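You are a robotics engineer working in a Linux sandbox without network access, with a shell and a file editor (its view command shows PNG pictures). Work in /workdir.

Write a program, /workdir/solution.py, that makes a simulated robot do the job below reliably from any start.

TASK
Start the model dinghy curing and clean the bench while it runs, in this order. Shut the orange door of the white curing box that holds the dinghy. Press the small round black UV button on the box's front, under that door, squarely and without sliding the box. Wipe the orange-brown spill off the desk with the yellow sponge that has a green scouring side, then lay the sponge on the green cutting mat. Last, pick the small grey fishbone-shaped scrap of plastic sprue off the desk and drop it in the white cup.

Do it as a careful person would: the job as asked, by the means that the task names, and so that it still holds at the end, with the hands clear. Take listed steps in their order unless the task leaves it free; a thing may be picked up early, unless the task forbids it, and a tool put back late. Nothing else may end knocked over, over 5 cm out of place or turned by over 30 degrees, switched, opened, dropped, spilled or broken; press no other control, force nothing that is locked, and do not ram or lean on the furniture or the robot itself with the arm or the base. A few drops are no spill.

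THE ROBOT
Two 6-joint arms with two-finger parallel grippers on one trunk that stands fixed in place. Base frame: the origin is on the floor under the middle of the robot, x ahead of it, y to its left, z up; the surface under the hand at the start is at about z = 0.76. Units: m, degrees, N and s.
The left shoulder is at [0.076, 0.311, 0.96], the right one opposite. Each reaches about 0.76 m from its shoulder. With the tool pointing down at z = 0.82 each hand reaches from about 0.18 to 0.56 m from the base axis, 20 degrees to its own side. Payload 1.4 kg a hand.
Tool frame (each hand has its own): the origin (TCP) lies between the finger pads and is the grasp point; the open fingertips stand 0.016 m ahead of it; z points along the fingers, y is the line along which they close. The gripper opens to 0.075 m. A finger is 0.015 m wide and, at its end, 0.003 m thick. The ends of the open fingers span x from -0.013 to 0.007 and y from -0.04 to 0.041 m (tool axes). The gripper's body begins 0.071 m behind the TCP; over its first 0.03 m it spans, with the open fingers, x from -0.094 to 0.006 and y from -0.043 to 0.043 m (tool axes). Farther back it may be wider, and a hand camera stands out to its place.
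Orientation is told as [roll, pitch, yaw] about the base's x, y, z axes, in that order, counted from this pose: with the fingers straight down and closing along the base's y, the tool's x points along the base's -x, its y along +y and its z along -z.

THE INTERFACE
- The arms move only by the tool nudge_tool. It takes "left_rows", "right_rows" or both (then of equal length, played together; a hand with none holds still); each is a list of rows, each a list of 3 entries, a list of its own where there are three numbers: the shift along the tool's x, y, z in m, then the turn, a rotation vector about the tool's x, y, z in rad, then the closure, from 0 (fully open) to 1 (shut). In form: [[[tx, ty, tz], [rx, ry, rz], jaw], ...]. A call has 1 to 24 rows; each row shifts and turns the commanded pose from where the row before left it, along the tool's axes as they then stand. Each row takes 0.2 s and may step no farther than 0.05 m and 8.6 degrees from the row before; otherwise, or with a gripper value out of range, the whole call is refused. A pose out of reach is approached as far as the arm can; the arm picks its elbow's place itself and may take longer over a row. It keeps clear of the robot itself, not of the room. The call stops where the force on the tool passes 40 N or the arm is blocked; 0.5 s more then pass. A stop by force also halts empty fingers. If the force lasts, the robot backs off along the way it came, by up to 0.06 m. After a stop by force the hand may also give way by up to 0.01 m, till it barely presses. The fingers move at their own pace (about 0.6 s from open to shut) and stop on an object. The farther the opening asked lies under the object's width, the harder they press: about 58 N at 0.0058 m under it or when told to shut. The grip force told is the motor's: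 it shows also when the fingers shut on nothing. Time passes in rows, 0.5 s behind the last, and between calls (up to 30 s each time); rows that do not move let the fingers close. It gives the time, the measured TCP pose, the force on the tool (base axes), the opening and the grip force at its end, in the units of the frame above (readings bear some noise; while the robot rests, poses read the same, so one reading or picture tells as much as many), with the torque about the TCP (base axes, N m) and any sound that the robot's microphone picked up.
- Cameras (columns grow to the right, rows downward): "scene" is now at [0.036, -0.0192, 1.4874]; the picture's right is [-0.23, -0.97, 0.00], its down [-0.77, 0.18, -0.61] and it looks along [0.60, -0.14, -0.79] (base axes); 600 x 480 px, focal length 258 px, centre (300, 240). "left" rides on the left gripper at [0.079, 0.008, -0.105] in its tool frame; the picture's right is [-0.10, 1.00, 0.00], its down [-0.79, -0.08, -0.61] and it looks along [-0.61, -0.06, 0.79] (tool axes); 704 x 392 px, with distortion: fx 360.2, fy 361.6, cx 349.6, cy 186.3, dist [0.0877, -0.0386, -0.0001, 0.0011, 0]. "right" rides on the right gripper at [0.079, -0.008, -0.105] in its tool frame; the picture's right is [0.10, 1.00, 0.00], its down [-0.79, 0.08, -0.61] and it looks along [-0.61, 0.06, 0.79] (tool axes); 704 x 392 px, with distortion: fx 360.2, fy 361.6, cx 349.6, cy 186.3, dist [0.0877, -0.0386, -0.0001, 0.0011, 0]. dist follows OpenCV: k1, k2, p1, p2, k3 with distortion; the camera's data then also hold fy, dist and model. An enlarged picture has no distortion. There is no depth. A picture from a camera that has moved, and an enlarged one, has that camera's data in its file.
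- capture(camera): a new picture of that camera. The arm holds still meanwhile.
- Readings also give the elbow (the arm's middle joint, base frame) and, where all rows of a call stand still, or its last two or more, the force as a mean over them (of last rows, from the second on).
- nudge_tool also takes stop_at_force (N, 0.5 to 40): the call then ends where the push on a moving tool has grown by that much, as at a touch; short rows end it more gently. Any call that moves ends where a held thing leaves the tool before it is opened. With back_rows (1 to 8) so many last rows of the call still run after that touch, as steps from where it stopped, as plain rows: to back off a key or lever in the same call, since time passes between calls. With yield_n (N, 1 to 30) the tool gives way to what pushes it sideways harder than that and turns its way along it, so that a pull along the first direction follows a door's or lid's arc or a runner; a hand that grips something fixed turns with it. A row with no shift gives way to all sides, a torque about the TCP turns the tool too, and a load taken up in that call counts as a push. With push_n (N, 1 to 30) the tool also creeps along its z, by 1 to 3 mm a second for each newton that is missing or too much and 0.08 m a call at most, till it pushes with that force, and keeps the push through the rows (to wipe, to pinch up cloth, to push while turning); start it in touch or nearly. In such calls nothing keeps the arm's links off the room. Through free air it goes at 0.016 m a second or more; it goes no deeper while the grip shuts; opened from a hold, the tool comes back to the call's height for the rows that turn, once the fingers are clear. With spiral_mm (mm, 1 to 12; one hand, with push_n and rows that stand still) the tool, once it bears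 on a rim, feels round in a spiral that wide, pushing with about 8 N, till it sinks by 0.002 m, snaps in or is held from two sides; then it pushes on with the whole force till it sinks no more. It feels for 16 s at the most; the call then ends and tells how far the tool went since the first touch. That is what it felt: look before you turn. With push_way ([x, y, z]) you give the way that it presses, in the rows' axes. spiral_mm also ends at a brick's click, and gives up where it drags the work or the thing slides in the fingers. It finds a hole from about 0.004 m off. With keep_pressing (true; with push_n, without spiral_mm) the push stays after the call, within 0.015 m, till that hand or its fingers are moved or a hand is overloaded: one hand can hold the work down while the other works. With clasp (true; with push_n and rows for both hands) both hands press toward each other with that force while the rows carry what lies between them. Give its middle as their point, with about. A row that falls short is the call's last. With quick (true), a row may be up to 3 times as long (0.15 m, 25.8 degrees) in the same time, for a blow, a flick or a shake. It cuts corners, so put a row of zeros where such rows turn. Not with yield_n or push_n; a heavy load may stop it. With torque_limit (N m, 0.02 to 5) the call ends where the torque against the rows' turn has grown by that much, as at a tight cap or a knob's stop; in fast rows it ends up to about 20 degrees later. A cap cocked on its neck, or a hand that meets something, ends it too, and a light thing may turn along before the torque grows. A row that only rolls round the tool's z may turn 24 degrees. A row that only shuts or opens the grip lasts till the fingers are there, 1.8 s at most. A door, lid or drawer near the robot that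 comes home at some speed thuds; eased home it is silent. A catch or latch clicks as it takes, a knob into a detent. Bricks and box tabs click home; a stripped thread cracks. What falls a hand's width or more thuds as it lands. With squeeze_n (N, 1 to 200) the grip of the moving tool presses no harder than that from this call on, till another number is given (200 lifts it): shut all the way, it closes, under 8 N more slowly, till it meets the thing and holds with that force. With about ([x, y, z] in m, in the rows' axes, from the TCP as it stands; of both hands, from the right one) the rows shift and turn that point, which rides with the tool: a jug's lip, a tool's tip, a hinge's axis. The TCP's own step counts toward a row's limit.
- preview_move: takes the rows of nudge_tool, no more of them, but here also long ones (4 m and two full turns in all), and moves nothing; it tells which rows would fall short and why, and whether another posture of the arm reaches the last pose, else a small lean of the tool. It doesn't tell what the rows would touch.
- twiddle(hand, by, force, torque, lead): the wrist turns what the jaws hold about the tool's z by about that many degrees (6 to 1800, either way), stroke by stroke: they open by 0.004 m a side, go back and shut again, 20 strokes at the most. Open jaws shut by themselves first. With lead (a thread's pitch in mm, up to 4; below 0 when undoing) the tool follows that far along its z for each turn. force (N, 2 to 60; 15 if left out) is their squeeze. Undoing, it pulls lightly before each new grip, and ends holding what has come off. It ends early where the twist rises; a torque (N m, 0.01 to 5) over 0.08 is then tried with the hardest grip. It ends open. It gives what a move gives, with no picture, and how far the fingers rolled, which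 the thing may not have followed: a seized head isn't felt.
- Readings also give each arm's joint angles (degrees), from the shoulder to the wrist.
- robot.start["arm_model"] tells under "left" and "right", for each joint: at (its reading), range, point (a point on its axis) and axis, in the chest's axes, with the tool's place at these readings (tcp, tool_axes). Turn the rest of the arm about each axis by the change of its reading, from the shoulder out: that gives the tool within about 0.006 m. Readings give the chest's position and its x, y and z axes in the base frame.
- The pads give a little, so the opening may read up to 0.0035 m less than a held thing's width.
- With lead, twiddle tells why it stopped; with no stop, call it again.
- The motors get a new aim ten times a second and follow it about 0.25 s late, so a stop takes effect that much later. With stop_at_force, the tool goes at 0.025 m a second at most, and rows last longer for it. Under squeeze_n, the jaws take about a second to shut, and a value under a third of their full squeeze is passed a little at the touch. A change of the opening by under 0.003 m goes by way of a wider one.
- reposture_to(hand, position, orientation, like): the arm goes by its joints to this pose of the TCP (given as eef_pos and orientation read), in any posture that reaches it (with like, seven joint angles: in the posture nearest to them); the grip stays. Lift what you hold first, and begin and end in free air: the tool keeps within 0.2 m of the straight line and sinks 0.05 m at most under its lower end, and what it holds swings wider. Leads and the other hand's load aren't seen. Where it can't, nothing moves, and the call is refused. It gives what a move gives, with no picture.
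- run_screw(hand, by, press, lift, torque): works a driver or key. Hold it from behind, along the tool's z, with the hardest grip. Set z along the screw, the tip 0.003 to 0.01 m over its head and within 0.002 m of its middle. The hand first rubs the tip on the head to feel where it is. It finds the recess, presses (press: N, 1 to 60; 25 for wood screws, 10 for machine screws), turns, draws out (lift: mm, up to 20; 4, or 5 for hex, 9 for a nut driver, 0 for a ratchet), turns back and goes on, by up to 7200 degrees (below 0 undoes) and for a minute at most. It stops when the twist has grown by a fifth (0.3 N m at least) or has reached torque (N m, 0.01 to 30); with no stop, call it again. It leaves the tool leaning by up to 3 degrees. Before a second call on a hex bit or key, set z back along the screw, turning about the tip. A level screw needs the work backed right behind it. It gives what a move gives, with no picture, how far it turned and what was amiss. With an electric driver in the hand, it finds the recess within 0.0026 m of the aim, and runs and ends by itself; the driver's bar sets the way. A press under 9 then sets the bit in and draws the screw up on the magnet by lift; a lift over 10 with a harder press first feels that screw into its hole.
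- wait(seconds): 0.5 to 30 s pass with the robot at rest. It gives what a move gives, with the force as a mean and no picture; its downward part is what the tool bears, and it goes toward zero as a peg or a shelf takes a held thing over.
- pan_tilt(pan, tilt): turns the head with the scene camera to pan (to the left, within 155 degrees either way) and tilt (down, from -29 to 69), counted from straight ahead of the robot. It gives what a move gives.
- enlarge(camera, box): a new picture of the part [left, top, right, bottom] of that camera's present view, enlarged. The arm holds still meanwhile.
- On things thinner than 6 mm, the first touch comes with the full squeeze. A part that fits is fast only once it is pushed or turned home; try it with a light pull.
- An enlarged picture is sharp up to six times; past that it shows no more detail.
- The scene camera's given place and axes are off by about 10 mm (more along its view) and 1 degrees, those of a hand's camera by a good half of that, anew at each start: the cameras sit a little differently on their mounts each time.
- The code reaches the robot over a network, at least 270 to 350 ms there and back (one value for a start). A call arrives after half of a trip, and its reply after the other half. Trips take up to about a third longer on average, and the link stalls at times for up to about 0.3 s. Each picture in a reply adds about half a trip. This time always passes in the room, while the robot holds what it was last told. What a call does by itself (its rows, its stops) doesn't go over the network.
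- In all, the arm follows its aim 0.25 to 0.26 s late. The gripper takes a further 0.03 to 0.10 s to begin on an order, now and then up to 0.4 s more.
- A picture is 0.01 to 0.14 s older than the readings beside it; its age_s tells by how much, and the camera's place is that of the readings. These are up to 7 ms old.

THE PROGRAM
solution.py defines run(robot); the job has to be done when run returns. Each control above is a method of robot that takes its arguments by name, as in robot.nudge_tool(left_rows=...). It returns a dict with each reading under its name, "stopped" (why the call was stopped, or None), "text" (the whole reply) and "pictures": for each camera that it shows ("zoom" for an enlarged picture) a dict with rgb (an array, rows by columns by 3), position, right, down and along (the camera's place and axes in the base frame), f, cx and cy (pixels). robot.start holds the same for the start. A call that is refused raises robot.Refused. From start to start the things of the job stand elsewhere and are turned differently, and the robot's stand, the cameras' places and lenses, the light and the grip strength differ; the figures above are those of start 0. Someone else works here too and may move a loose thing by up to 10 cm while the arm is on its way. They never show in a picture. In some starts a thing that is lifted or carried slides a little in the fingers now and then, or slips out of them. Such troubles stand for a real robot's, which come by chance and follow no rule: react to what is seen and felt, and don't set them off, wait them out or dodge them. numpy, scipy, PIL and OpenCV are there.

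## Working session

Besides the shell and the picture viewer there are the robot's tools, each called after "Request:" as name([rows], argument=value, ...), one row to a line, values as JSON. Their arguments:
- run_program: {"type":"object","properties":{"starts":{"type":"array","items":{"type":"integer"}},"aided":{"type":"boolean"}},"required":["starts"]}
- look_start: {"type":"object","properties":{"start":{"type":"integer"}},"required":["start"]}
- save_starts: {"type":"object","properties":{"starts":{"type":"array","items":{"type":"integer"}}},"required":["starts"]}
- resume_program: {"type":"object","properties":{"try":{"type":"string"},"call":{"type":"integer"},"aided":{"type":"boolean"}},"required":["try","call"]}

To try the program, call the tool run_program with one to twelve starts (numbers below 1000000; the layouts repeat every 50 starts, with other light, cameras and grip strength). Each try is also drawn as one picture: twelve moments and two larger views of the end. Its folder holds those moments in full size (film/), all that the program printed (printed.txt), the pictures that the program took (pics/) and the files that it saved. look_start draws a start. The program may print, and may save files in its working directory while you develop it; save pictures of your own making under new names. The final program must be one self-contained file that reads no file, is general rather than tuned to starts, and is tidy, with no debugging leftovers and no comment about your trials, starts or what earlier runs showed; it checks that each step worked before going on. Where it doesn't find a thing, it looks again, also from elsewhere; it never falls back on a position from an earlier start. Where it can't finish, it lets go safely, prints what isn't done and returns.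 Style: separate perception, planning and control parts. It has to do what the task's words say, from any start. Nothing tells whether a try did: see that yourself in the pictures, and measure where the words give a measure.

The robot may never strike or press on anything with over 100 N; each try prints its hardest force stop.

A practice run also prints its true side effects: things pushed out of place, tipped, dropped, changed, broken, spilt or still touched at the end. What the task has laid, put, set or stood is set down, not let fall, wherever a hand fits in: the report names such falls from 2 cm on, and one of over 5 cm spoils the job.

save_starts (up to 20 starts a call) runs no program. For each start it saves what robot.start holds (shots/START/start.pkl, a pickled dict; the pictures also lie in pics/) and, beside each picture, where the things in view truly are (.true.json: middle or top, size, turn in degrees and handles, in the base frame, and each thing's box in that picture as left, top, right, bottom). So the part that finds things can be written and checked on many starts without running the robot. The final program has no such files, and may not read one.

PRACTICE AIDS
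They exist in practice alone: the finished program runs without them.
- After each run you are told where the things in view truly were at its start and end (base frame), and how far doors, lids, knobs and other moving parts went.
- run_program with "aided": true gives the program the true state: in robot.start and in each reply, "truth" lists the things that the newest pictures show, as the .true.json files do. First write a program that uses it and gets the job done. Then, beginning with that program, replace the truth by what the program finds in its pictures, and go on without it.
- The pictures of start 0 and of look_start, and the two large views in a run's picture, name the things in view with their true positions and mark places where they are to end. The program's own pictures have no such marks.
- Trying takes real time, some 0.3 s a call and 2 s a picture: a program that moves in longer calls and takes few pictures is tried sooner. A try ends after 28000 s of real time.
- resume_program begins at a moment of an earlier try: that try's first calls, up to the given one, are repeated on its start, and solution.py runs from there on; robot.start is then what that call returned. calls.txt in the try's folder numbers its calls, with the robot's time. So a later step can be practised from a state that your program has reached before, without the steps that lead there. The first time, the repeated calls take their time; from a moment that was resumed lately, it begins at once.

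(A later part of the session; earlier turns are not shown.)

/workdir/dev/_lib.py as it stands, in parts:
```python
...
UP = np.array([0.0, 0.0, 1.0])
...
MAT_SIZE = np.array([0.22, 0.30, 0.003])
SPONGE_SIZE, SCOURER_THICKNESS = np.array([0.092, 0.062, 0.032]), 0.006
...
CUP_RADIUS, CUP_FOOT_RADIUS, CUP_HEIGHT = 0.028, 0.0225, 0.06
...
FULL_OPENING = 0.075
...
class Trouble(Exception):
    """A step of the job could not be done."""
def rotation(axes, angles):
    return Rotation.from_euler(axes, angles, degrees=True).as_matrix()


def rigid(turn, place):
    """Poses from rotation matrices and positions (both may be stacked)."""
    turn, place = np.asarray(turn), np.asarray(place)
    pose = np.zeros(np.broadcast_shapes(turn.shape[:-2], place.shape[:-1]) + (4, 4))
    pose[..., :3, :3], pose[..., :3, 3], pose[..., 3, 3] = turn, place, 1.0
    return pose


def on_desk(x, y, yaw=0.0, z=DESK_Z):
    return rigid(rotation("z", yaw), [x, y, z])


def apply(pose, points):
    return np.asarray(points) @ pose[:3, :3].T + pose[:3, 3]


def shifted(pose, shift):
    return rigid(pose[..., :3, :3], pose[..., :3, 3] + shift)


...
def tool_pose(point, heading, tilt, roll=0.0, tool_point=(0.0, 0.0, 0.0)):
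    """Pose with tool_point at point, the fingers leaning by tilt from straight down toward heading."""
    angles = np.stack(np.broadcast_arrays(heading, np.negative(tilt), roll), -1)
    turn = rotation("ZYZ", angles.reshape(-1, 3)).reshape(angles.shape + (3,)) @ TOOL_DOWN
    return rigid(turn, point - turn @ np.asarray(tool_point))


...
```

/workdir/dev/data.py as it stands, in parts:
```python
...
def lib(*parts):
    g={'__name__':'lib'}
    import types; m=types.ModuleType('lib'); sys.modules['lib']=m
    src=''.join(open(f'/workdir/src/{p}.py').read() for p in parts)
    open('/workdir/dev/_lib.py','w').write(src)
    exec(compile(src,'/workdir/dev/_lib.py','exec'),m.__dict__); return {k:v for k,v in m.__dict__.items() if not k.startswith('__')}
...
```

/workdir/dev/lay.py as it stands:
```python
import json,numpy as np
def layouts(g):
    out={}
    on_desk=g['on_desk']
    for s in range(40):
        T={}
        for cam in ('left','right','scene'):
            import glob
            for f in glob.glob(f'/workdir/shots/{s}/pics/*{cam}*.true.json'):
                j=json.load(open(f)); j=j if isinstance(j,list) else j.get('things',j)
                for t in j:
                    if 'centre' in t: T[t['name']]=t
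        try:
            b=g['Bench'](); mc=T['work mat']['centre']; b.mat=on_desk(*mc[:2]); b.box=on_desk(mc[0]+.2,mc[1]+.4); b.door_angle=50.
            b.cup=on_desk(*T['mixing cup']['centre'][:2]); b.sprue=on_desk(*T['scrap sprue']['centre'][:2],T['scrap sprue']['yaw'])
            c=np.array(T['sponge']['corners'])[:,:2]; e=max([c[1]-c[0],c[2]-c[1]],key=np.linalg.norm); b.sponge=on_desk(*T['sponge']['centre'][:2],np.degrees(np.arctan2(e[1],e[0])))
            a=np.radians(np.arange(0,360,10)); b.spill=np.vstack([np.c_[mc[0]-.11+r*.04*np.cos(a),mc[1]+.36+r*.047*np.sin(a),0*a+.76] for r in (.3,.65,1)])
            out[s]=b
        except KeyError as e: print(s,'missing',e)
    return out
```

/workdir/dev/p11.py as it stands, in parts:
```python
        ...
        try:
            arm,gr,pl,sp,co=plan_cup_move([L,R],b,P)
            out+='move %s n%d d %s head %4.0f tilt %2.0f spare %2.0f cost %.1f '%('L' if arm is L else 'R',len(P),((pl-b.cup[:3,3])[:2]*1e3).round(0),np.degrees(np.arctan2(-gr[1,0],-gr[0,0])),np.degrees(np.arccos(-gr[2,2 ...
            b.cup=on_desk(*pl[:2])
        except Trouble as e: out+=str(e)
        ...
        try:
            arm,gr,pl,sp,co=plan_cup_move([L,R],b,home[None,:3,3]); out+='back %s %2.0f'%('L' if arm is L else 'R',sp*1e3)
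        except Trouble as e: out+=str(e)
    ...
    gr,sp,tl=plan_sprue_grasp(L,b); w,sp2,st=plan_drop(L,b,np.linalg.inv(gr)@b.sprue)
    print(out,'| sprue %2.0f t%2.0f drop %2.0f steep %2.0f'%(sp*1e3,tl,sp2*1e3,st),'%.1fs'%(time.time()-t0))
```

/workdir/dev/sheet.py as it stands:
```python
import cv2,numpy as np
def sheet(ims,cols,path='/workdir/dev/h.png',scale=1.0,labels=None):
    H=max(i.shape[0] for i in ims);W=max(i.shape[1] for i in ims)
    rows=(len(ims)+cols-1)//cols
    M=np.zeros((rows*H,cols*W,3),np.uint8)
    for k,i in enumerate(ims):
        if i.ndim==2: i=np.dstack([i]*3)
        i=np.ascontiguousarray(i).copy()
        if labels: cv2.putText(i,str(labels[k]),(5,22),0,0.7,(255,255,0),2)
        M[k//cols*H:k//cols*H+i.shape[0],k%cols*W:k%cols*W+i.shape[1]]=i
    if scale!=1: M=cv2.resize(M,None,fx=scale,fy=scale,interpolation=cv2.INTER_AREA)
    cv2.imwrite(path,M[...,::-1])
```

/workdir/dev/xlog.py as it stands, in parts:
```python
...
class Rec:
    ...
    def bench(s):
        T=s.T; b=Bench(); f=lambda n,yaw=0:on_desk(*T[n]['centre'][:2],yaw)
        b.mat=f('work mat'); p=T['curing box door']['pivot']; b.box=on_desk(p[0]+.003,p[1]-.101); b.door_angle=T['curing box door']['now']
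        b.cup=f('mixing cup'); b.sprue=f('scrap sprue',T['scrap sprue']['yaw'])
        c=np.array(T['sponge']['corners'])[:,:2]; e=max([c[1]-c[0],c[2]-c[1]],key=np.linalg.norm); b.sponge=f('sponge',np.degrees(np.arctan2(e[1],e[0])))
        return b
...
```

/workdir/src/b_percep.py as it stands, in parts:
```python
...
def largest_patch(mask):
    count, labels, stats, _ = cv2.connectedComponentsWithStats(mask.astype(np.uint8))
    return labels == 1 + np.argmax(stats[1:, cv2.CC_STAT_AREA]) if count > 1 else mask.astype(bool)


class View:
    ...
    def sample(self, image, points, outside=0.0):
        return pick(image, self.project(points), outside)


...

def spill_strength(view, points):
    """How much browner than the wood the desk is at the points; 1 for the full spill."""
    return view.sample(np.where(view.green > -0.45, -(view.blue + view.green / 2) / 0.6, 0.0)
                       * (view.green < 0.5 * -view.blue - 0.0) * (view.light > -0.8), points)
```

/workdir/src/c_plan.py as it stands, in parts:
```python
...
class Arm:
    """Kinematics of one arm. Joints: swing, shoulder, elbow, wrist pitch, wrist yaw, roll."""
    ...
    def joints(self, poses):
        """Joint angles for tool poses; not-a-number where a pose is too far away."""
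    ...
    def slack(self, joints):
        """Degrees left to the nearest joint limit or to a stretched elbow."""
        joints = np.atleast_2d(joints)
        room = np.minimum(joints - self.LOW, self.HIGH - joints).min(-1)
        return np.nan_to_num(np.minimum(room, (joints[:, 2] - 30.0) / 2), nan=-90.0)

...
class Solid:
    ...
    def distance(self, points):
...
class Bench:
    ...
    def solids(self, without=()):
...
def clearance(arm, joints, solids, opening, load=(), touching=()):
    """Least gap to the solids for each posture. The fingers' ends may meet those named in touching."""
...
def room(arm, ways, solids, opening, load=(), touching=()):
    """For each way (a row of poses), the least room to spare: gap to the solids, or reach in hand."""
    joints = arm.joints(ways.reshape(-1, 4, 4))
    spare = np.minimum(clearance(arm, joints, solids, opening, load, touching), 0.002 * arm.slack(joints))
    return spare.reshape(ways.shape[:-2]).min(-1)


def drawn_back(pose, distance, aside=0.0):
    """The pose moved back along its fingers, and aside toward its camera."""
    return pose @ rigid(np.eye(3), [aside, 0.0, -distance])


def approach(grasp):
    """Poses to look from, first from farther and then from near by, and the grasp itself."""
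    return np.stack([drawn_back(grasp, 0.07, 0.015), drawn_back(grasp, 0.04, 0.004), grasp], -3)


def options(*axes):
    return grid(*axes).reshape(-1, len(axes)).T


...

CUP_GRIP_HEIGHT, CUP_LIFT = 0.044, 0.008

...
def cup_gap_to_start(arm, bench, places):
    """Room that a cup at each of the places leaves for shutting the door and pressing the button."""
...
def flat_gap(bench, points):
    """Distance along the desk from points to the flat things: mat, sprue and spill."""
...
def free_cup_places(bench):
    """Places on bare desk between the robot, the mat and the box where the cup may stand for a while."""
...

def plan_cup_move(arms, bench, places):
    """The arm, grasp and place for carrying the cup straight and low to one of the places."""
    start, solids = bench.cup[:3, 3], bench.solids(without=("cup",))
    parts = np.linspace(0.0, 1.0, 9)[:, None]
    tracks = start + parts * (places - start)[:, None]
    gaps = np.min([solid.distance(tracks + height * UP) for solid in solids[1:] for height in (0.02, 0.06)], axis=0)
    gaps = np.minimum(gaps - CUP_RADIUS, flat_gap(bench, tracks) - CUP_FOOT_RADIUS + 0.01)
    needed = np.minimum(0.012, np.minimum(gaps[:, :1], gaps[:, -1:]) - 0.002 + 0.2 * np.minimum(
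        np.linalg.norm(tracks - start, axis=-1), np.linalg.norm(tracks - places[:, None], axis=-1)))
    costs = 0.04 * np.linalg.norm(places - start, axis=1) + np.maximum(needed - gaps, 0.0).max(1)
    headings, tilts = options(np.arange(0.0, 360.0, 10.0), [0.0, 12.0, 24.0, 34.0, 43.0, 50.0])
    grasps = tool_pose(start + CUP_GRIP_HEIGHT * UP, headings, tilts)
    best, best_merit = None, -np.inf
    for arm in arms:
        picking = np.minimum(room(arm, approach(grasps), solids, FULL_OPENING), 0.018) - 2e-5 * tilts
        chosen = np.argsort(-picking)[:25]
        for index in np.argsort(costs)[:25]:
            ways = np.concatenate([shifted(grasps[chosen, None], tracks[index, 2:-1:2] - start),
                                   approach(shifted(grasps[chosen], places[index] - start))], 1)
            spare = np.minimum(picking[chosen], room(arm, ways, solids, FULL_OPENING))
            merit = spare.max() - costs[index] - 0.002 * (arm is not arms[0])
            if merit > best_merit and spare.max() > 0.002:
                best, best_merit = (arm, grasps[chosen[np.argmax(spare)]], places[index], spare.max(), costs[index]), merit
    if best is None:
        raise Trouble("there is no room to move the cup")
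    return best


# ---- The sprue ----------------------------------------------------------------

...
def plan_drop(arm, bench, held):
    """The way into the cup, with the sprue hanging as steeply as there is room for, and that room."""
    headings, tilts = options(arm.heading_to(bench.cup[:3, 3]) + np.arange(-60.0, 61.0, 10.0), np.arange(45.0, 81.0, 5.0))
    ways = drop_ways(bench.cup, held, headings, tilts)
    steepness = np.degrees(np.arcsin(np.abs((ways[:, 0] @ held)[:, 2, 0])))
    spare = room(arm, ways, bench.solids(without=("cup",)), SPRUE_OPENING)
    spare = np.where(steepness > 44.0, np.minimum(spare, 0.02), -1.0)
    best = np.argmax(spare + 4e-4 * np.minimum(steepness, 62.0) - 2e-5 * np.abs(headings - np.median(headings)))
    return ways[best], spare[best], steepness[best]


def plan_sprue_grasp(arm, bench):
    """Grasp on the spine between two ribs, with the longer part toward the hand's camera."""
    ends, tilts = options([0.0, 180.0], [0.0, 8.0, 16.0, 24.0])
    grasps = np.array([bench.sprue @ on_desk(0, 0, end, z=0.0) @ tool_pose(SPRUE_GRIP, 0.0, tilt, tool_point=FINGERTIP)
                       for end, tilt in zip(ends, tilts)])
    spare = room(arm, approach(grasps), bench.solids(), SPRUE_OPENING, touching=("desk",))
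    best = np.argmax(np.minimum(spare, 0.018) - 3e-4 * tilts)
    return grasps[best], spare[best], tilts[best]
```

```bash
cd /workdir; sed -i 's/for index in np.argsort(costs)\[:25\]:/for index in np.argsort(costs)[:120]:/' src/c_plan.py; cat > dev/p12.py <<'E'
import sys,time,copy; sys.path.insert(0,'/workdir/dev')
from data import *
from lay import layouts
g=lib('a_head','b_percep','c_plan'); globals().update(g)
B=layouts(g); L,R=Arm(1),Arm(-1)
for s in (8,25):
    b=B[s]; headings, tilts = options(np.arange(-60.0, 100.0, 10.0), [24.0, 34.0, 43.0, 50.0,55,60])
    for z in (0.044,0.052):
      grasps = tool_pose(b.cup[:3,3] + z * UP, headings, tilts)
      for arm in (L,R):
        r=room(arm,approach(grasps),b.solids(('cup',)),0.075)
        for i in np.argsort(-r)[:3]:
            q=arm.joints(approach(grasps[i])); print(s,z,arm.side,headings[i],tilts[i],round(r[i]*1e3),'slack',arm.slack(q).min().round(1),{x.name:round(clearance(arm,q,[x],.075).min()*1e3) for x in b.solids(('cup','back row'))})
    P=free_cup_places(b); P=P[cup_gap_to_start(L,b,P)>0.025]
    try: print(plan_cup_move([L,R],b,P)[2:])
    except Trouble as e: print(e)
E
python3 dev/p12.py
```

```text
8 0.044 1 40.0 50.0 22 slack 10.8 {'desk': 27, 'box': 47, 'door': 29, 'handle': 32, 'sponge': 22}
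8 0.044 1 30.0 43.0 20 slack 13.2 {'desk': 29, 'box': 44, 'door': 24, 'handle': 30, 'sponge': 20}
8 0.044 1 20.0 34.0 17 slack 9.4 {'desk': 28, 'box': 38, 'door': 17, 'handle': 26, 'sponge': 36}
8 0.044 -1 40.0 55.0 3 slack 1.6 {'desk': 15, 'box': 52, 'door': 29, 'handle': 34, 'sponge': 16}
8 0.044 -1 50.0 60.0 2 slack 7.1 {'desk': 2, 'box': 45, 'door': 36, 'handle': 44, 'sponge': 38}
8 0.044 -1 60.0 60.0 2 slack 2.5 {'desk': 2, 'box': 41, 'door': 44, 'handle': 53, 'sponge': 64}
8 0.052 1 30.0 43.0 24 slack 12.9 {'desk': 37, 'box': 44, 'door': 24, 'handle': 30, 'sponge': 27}
8 0.052 1 40.0 50.0 21 slack 10.5 {'desk': 35, 'box': 47, 'door': 29, 'handle': 32, 'sponge': 26}
8 0.052 1 40.0 55.0 20 slack 13.5 {'desk': 23, 'box': 52, 'door': 29, 'handle': 34, 'sponge': 20}
8 0.052 -1 40.0 60.0 10 slack 8.7 {'desk': 10, 'box': 51, 'door': 30, 'handle': 37, 'sponge': 12}
8 0.052 -1 50.0 60.0 10 slack 7.1 {'desk': 10, 'box': 45, 'door': 36, 'handle': 44, 'sponge': 40}
8 0.052 -1 60.0 60.0 5 slack 2.5 {'desk': 10, 'box': 41, 'door': 44, 'handle': 53, 'sponge': 64}
there is no room to move the cup
25 0.044 1 30.0 55.0 14 slack 11.8 {'desk': 15, 'box': 27, 'door': 14, 'handle': 21, 'sponge': 35}
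25 0.044 1 30.0 50.0 13 slack 7.6 {'desk': 27, 'box': 21, 'door': 13, 'handle': 21, 'sponge': 48}
25 0.044 1 20.0 50.0 5 slack 14.6 {'desk': 27, 'box': 30, 'door': 5, 'handle': 9, 'sponge': 37}
25 0.044 -1 50.0 60.0 2 slack 3.1 {'desk': 2, 'box': 18, 'door': 29, 'handle': 32, 'sponge': 96}
25 0.044 -1 40.0 60.0 2 slack 5.9 {'desk': 2, 'box': 22, 'door': 23, 'handle': 26, 'sponge': 59}
25 0.044 -1 30.0 60.0 2 slack 6.0 {'desk': 2, 'box': 27, 'door': 15, 'handle': 20, 'sponge': 25}
25 0.052 1 30.0 55.0 14 slack 11.6 {'desk': 23, 'box': 27, 'door': 14, 'handle': 21, 'sponge': 40}
25 0.052 1 30.0 50.0 13 slack 7.2 {'desk': 35, 'box': 21, 'door': 13, 'handle': 21, 'sponge': 54}
25 0.052 1 30.0 60.0 10 slack 15.1 {'desk': 10, 'box': 27, 'door': 15, 'handle': 20, 'sponge': 29}
25 0.052 -1 40.0 60.0 10 slack 5.8 {'desk': 10, 'box': 22, 'door': 23, 'handle': 26, 'sponge': 61}
25 0.052 -1 30.0 60.0 10 slack 6.0 {'desk': 10, 'box': 27, 'door': 15, 'handle': 20, 'sponge': 29}
25 0.052 -1 50.0 60.0 6 slack 3.0 {'desk': 10, 'box': 18, 'door': 29, 'handle': 32, 'sponge': 97}
(array([ 0.477, -0.035,  0.76 ]), np.float64(0.012411040953898448), np.float64(0.008527602242131133))
```

```bash
cd /workdir; python3 - <<'E'
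s=open('/workdir/src/c_plan.py').read()
a=s.index("def plan_cup_move"); b=s.index("# ---- The sprue")
s=s[:a]+'''def track_costs(bench, places):
    """What speaks against carrying the cup low and straight to each place: distance, and things in the way."""
    start = bench.cup[:3, 3]
    tracks = start + np.linspace(0.0, 1.0, 13)[:, None] * (places - start)[:, None]
    gaps = np.min([solid.distance(tracks + height * UP) for height in (0.02, 0.06)
                   for solid in bench.solids(without=("desk", "cup"))], axis=0) - CUP_RADIUS
    from_ends = np.linalg.norm(tracks[:, :, None] - tracks[:, None, [0, -1]], axis=-1)
    needed = np.minimum(0.012, (gaps[:, None, [0, -1]] - 0.001 + 0.15 * from_ends).min(-1))
    over_flat = np.clip(CUP_FOOT_RADIUS - flat_gap(bench, tracks), 0.0, 0.005)
    return 0.04 * np.linalg.norm(places - start, axis=1) + (2 * np.maximum(needed - gaps, 0.0) + over_flat).max(1)


def carried(pose, pivot, shift, turn):
    """The pose after what it holds has been shifted, and turned about the upright through pivot."""
    return on_desk(*(pivot + shift)[:2], turn) @ np.linalg.inv(on_desk(*pivot[:2])) @ pose


def plan_cup_move(arms, bench, places, turns):
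    """The arm, the grasp, and the place and turn for the cup, chosen from those given."""
    start, solids, costs = bench.cup[:3, 3], bench.solids(without=("cup",)), track_costs(bench, places)
    headings, tilts = options(np.arange(0.0, 360.0, 10.0), [0.0, 12.0, 24.0, 34.0, 43.0, 50.0, 55.0])
    grasps = tool_pose(start + CUP_GRIP_HEIGHT * UP, headings, tilts)
    best, best_merit = None, -0.012
    for arm in arms:
        picking = np.minimum(room(arm, approach(grasps), solids, FULL_OPENING), 0.018) - 2e-5 * tilts
        chosen = np.argsort(-picking)[:30]
        for index, turn in itertools.product(np.argsort(costs), turns):
            cost = costs[index] + 5e-5 * abs(turn) * (len(turns) > 1) + 0.003 * (arm is not arms[0])
            if picking.max() - cost <= best_merit:
                continue
            stages = [carried(grasps[chosen], start, part * (places[index] - start), part * turn)
                      for part in (0.25, 0.5, 0.75, 1.0)]
            ways = np.concatenate([np.stack(stages[:-1], 1), approach(stages[-1])], 1)
            spare = np.minimum(picking[chosen], room(arm, ways, solids, FULL_OPENING))
            if spare.max() > 0.002 and spare.max() - cost > best_merit:
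                best, best_merit = (arm, grasps[chosen[np.argmax(spare)]], places[index], turn, spare.max(), cost), spare.max() - cost
    if best is None:
        raise Trouble("there is no room to move the cup")
    return best


'''+s[b:]
s=s.replace("CUP_GRIP_HEIGHT, CUP_LIFT = 0.044, 0.008","CUP_GRIP_HEIGHT, CUP_LIFT = 0.047, 0.008")
open('/workdir/src/c_plan.py','w').write(s)
s=open('/workdir/dev/p11.py').read()
s=s.replace("arm,gr,pl,sp,co=plan_cup_move([L,R],b,P)","arm,gr,pl,tn,sp,co=plan_cup_move([L,R],b,P,(0,-30,30,-60,60))").replace("arm,gr,pl,sp,co=plan_cup_move([L,R],b,home[None,:3,3])","arm,gr,pl,tn,sp,co=plan_cup_move([L,R],b,home[None,:3,3],(-tn,))")
s=s.replace("b.cup=on_desk(*pl[:2])","b.cup=on_desk(*pl[:2]); out+='turn %d'%tn").replace("np.arccos(-gr[2,2])","np.arccos(min(1,-gr[2,2]))").replace("    print(out,","    if gap<0.015: print(out[:11]+out[20:],")
open('/workdir/dev/p11.py','w').write(s)
E
python3 dev/p11.py | cut -d'|' -f1,2
```

```text
 0 gap   11 move R n78 d [ 15. -15.] head   50 tilt 50 spare 17 cost 3.8 turn 0| press  90 20 back R 17 
 2 gap  -27 move R n47 d [ 105. -105.] head   90 tilt 50 spare 17 cost 10.4 turn -30| press  90 23 back R 17 
 3 gap   -8 move L n101 d [-60. -45.] head   -0 tilt 24 spare 18 cost 3.0 turn 0| press  90 23 back L 18 
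 6 gap    4 move L n73 d [  0. -30.] head   -0 tilt 43 spare 16 cost 1.2 turn 0| press  90 22 back R 17 
 8 gap  -11 move L n61 d [ 45. -60.] head   40 tilt 50 spare 17 cost 4.5 turn -30| press  90 38 back L 11 
 9 gap   -8 move L n79 d [-45.  30.] head   40 tilt 12 spare 18 cost 2.2 turn 0| press  90 27 back L 18 
10 gap   -3 move L n76 d [-45.   0.] head -150 tilt  0 spare 18 cost 1.8 turn 0| press  90 29 back L 18 
11 gap   14 move L n86 d [  0. -15.] head  -50 tilt 43 spare 17 cost 0.6 turn 0| press  90 22 back L 17 
13 gap   11 move L n72 d [105.   0.] head   -0 tilt 34 spare 17 cost 4.2 turn 0| press  90 27 back L 17 
15 gap   -8 move L n78 d [-75.   0.] head   -0 tilt 12 spare 18 cost 3.0 turn 0| press  90 26 back L 18 
18 gap    4 move L n65 d [ 15. -75.] head   -0 tilt 34 spare 17 cost 3.1 turn 0| press  90 26 back L 16 
19 gap  -17 move L n58 d [-45. -30.] head   40 tilt 34 spare 17 cost 2.2 turn 0| press  90 25 back L 18 
20 gap   10 move L n81 d [ 15. -15.] head  -30 tilt 43 spare 17 cost 0.8 turn 0| press  90 28 back L 17 
21 gap    1 move R n68 d [ 30. -60.] head   50 tilt 50 spare 17 cost 5.7 turn 0| press  90 28 back L 14 
25 gap  -24 move L n51 d [ 15. -90.] head   30 tilt 55 spare 13 cost 5.1 turn -30| press  90 34 back L 11 
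26 gap  -21 move R n57 d [ 60. -75.] head   80 tilt 50 spare 17 cost 6.8 turn 0| press  90 25 back L 17 
27 gap  -18 move L n71 d [-60. -15.] head   40 tilt 34 spare 17 cost 2.5 turn 0| press  90 27 back L 18 
28 gap   11 move L n73 d [ 15. -15.] head   -0 tilt 34 spare 17 cost 0.8 turn 0| press  90 29 back L 17 
29 gap   -6 move L n65 d [ 30. -30.] head  -40 tilt 43 spare 17 cost 1.7 turn 0| press  90 29 back L 17 
31 gap    0 move L n80 d [-60.   0.] head  -70 tilt  0 spare 18 cost 2.4 turn 0| press  90 32 back L 18 
33 gap   -8 move L n51 d [ 60. -60.] head  -20 tilt 43 spare 16 cost 3.4 turn 0| press  90 31 back L 17 
34 gap    1 move L n73 d [-90. -90.] head -130 tilt  0 spare 18 cost 5.1 turn 0| press  90 21 back L 18 
35 gap   -2 move L n62 d [ 45. -30.] head   -0 tilt 43 spare 15 cost 2.2 turn 0| press  90 22 back R 17 
36 gap    7 move L n64 d [-15.  60.] head   20 tilt 12 spare 18 cost 2.5 turn 0| press  90 27 back L 18 
39 gap  -11 move L n62 d [ 15. -60.] head   20 tilt 50 spare 17 cost 4.0 turn -30| press  90 33 back R 16 
```

```bash
cd /workdir; python3 - <<'E'
s=open('/workdir/src/b_percep.py').read()
a=s.index("def spill_strength")
s=s[:a]+'''def spill_strength(view, points):
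    """How much browner than the wood the desk is at the points: about 1 on the untouched spill."""
    brown = (view.green > -0.45) & (view.green < 0.3 * view.blue + 0.12) & (view.light > -0.8)
    return view.sample(-view.blue / 0.5 * brown, points)


def find_spill(view, points):
    """Those of the grid's points that the largest brown patch covers."""
    wet = cv2.morphologyEx((spill_strength(view, points) > 0.4).astype(np.uint8), cv2.MORPH_OPEN, np.ones((3, 3)))
    return points[largest_patch(wet)]
'''
open('/workdir/src/b_percep.py','w').write(s)

s=open('/workdir/src/c_plan.py').read()
s=s.replace("return ways[best], spare[best], steepness[best]","return ways[best], spare[best]").replace("return grasps[best], spare[best], tilts[best]","return grasps[best], spare[best]")
s=s.replace("(arm, grasps[chosen[np.argmax(spare)]], places[index], turn, spare.max(), cost), spare.max() - cost","(arm, grasps[chosen[np.argmax(spare)]], places[index], turn), spare.max() - cost")
s=s.replace("# ---- The sprue ---",'''# ---- The sponge ---------------------------------------------------------------

SPONGE_GRIP_HEIGHT = 0.026


def sponge_load(held):
    return [(*apply(held, [x, y, 0.018]), 0.02) for x in (-0.03, 0.0, 0.03) for y in (-0.015, 0.015)]


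def wipe_strokes(spill, yaw):
    """Sponge poses, to and fro broadside, that pass over all of the spill."""
    frame = on_desk(0.0, 0.0, yaw)
    local = apply(np.linalg.inv(frame), spill)[:, :2]
    low, high = local.min(0), local.max(0)
    middle = (low + high) / 2
    spread = np.maximum((high - low) / 2 - [0.022, 0.008], [0.004, 0.022])
    corners = [(-1, -1), (-1, 1), (1, 1), (1, -1), (0, -1), (0, 1)]
    return np.array([frame @ on_desk(*(middle + corner * spread), z=0.0) for corner in corners])


def plan_wipe(arm, bench, held):
    """The strokes that leave most room to the arm and to the things nearby, and that room."""
    strokes = np.array([wipe_strokes(bench.spill, yaw) for yaw in np.arange(0.0, 360.0, 15.0)])
    tools = strokes @ np.linalg.inv(held)
    solids = bench.solids(without=("sponge", "desk"))
    spare = room(arm, np.concatenate([tools, shifted(tools[:, ::5], 0.04 * UP)], 1), solids, 0.06, sponge_load(held))
    merit = np.minimum(spare, 0.025)
    if bench.sprue is not None:
        local = np.abs((np.linalg.inv(strokes) @ bench.sprue)[..., :2, 3]) - SPONGE_SIZE[:2] / 2
        merit += 0.2 * np.minimum(np.linalg.norm(np.maximum(local, 0.0), axis=-1).min(1), 0.045)
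    best = np.argmax(merit - 1e-5 * np.abs(np.nan_to_num(arm.joints(tools[:, 0])[:, 5])))
    return strokes[best], spare[best]


def plan_laying(arm, bench, held):
    """The sponge's pose well inside the mat that leaves the arm most room, and that room."""
    xs, ys, yaws = options(np.linspace(-0.04, 0.04, 3), np.linspace(-0.08, 0.08, 5), np.arange(0.0, 360.0, 20.0))
    poses = bench.mat @ rigid(rotation("z", yaws[:, None]), np.c_[xs, ys, 0 * xs + MAT_SIZE[2]])
    tools = poses @ np.linalg.inv(held)
    ways = np.stack([tools, shifted(tools, 0.04 * UP), drawn_back(tools, 0.06)], 1)
    spare = room(arm, ways, bench.solids(without=("sponge", "desk")), FULL_OPENING, sponge_load(held))
    best = np.argmax(np.minimum(spare, 0.02) - 0.05 * np.hypot(xs, ys)
                     - 1e-5 * np.abs(np.nan_to_num(arm.joints(tools)[:, 5])))
    return poses[best], spare[best]


def plan_sponge_grasp(arms, bench):
    """An arm and a grasp across the sponge with which it can also wipe and reach the mat."""
    best, best_merit = None, -np.inf
    for arm, end, tilt in itertools.product(arms, (0.0, 180.0), (0.0, 12.0, 22.0, 30.0, 38.0, 45.0)):
        grasp = bench.sponge @ tool_pose(SPONGE_GRIP_HEIGHT * UP, end, tilt)
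        held = np.linalg.inv(grasp) @ bench.sponge
        spare = room(arm, approach(grasp), bench.solids(without=("sponge",)), FULL_OPENING, touching=("desk",))
        if spare > 0.002:
            spare = min(spare, plan_wipe(arm, bench, held)[1], plan_laying(arm, bench, held)[1], 0.016)
        merit = spare - 1e-4 * tilt - 0.002 * (arm is not arms[0])
        if spare > 0.002 and merit > best_merit:
            best, best_merit = (arm, grasp, spare, tilt), merit
    if best is None:
        raise Trouble("there is no room to take the sponge")
    return best


# ---- The sprue ---''')
open('/workdir/src/c_plan.py','w').write(s)
E
cat > dev/p13.py <<'E'
import sys,time,copy; sys.path.insert(0,'/workdir/dev')
from data import *
from lay import layouts
g=lib('a_head','b_percep','c_plan'); globals().update(g)
B=layouts(g); L,R=Arm(1),Arm(-1)
for s,b in B.items():
    b.door_angle=0; t0=time.time()
    try:
        arm,gr,sp,tl=plan_sponge_grasp([L,R],b); held=np.linalg.inv(gr)@b.sponge
        st,_=plan_wipe(arm,b,held); local = np.abs((np.linalg.inv(st) @ b.sprue)[..., :2, 3]) - SPONGE_SIZE[:2] / 2
        print('%2d %s sp %2.0f t%2.0f sprue %3.0f %.1fs'%(s,'LR'[arm is R],sp*1e3,tl,np.linalg.norm(np.maximum(local,0),axis=1).min()*1e3,time.time()-t0),end=' | ' if s%4<3 else '\n')
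    except Trouble as e: print(s,e)
E
python3 dev/p13.py
```

```text
 0 L sp 16 t45 sprue  50 0.2s |  1 L sp 16 t30 sprue  36 0.4s |  2 L sp 16 t30 sprue  49 0.4s |  3 L sp 16 t30 sprue  51 0.5s
 4 L sp 16 t30 sprue 118 0.5s |  5 L sp 16 t30 sprue  37 0.4s |  6 L sp 16 t30 sprue  51 0.4s |  7 R sp 16 t 0 sprue  27 0.4s
 8 L sp 16 t30 sprue  58 0.4s |  9 L sp 16 t30 sprue  70 0.5s | 10 R sp 16 t 0 sprue 144 0.4s | 11 R sp 16 t 0 sprue  47 0.4s
12 L sp 16 t22 sprue  63 0.4s | 13 L sp 15 t22 sprue 106 0.5s | 14 L sp 16 t30 sprue  84 0.3s | 15 L sp 16 t22 sprue 114 0.5s
16 R sp 16 t 0 sprue  41 0.4s | 17 L sp 16 t 0 sprue  41 0.5s | 18 L sp 16 t22 sprue  57 0.4s | 19 L sp 16 t30 sprue  96 0.4s
20 L sp 16 t30 sprue  57 0.4s | 21 L sp 16 t38 sprue  98 0.5s | 22 L sp 16 t22 sprue  40 0.4s | 23 L sp 16 t22 sprue 110 0.6s
24 L sp 16 t30 sprue  78 0.5s | 25 L sp 16 t38 sprue  98 0.6s | 26 R sp 16 t 0 sprue  61 0.5s | 27 R sp 16 t 0 sprue  97 0.4s
28 L sp 16 t22 sprue  47 0.4s | 29 L sp 16 t30 sprue  45 0.5s | 30 L sp 16 t22 sprue  49 0.4s | 31 L sp 16 t30 sprue  40 0.5s
32 L sp 16 t30 sprue  95 0.4s | 33 L sp 16 t30 sprue  41 0.4s | 34 L sp 16 t22 sprue 119 0.4s | 35 L sp 16 t30 sprue  30 0.5s
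36 L sp 16 t38 sprue  87 0.5s | 37 L sp 16 t30 sprue  29 0.4s | 38 L sp 16 t30 sprue  45 0.5s | 39 R sp 16 t 0 sprue  41 0.5s
```

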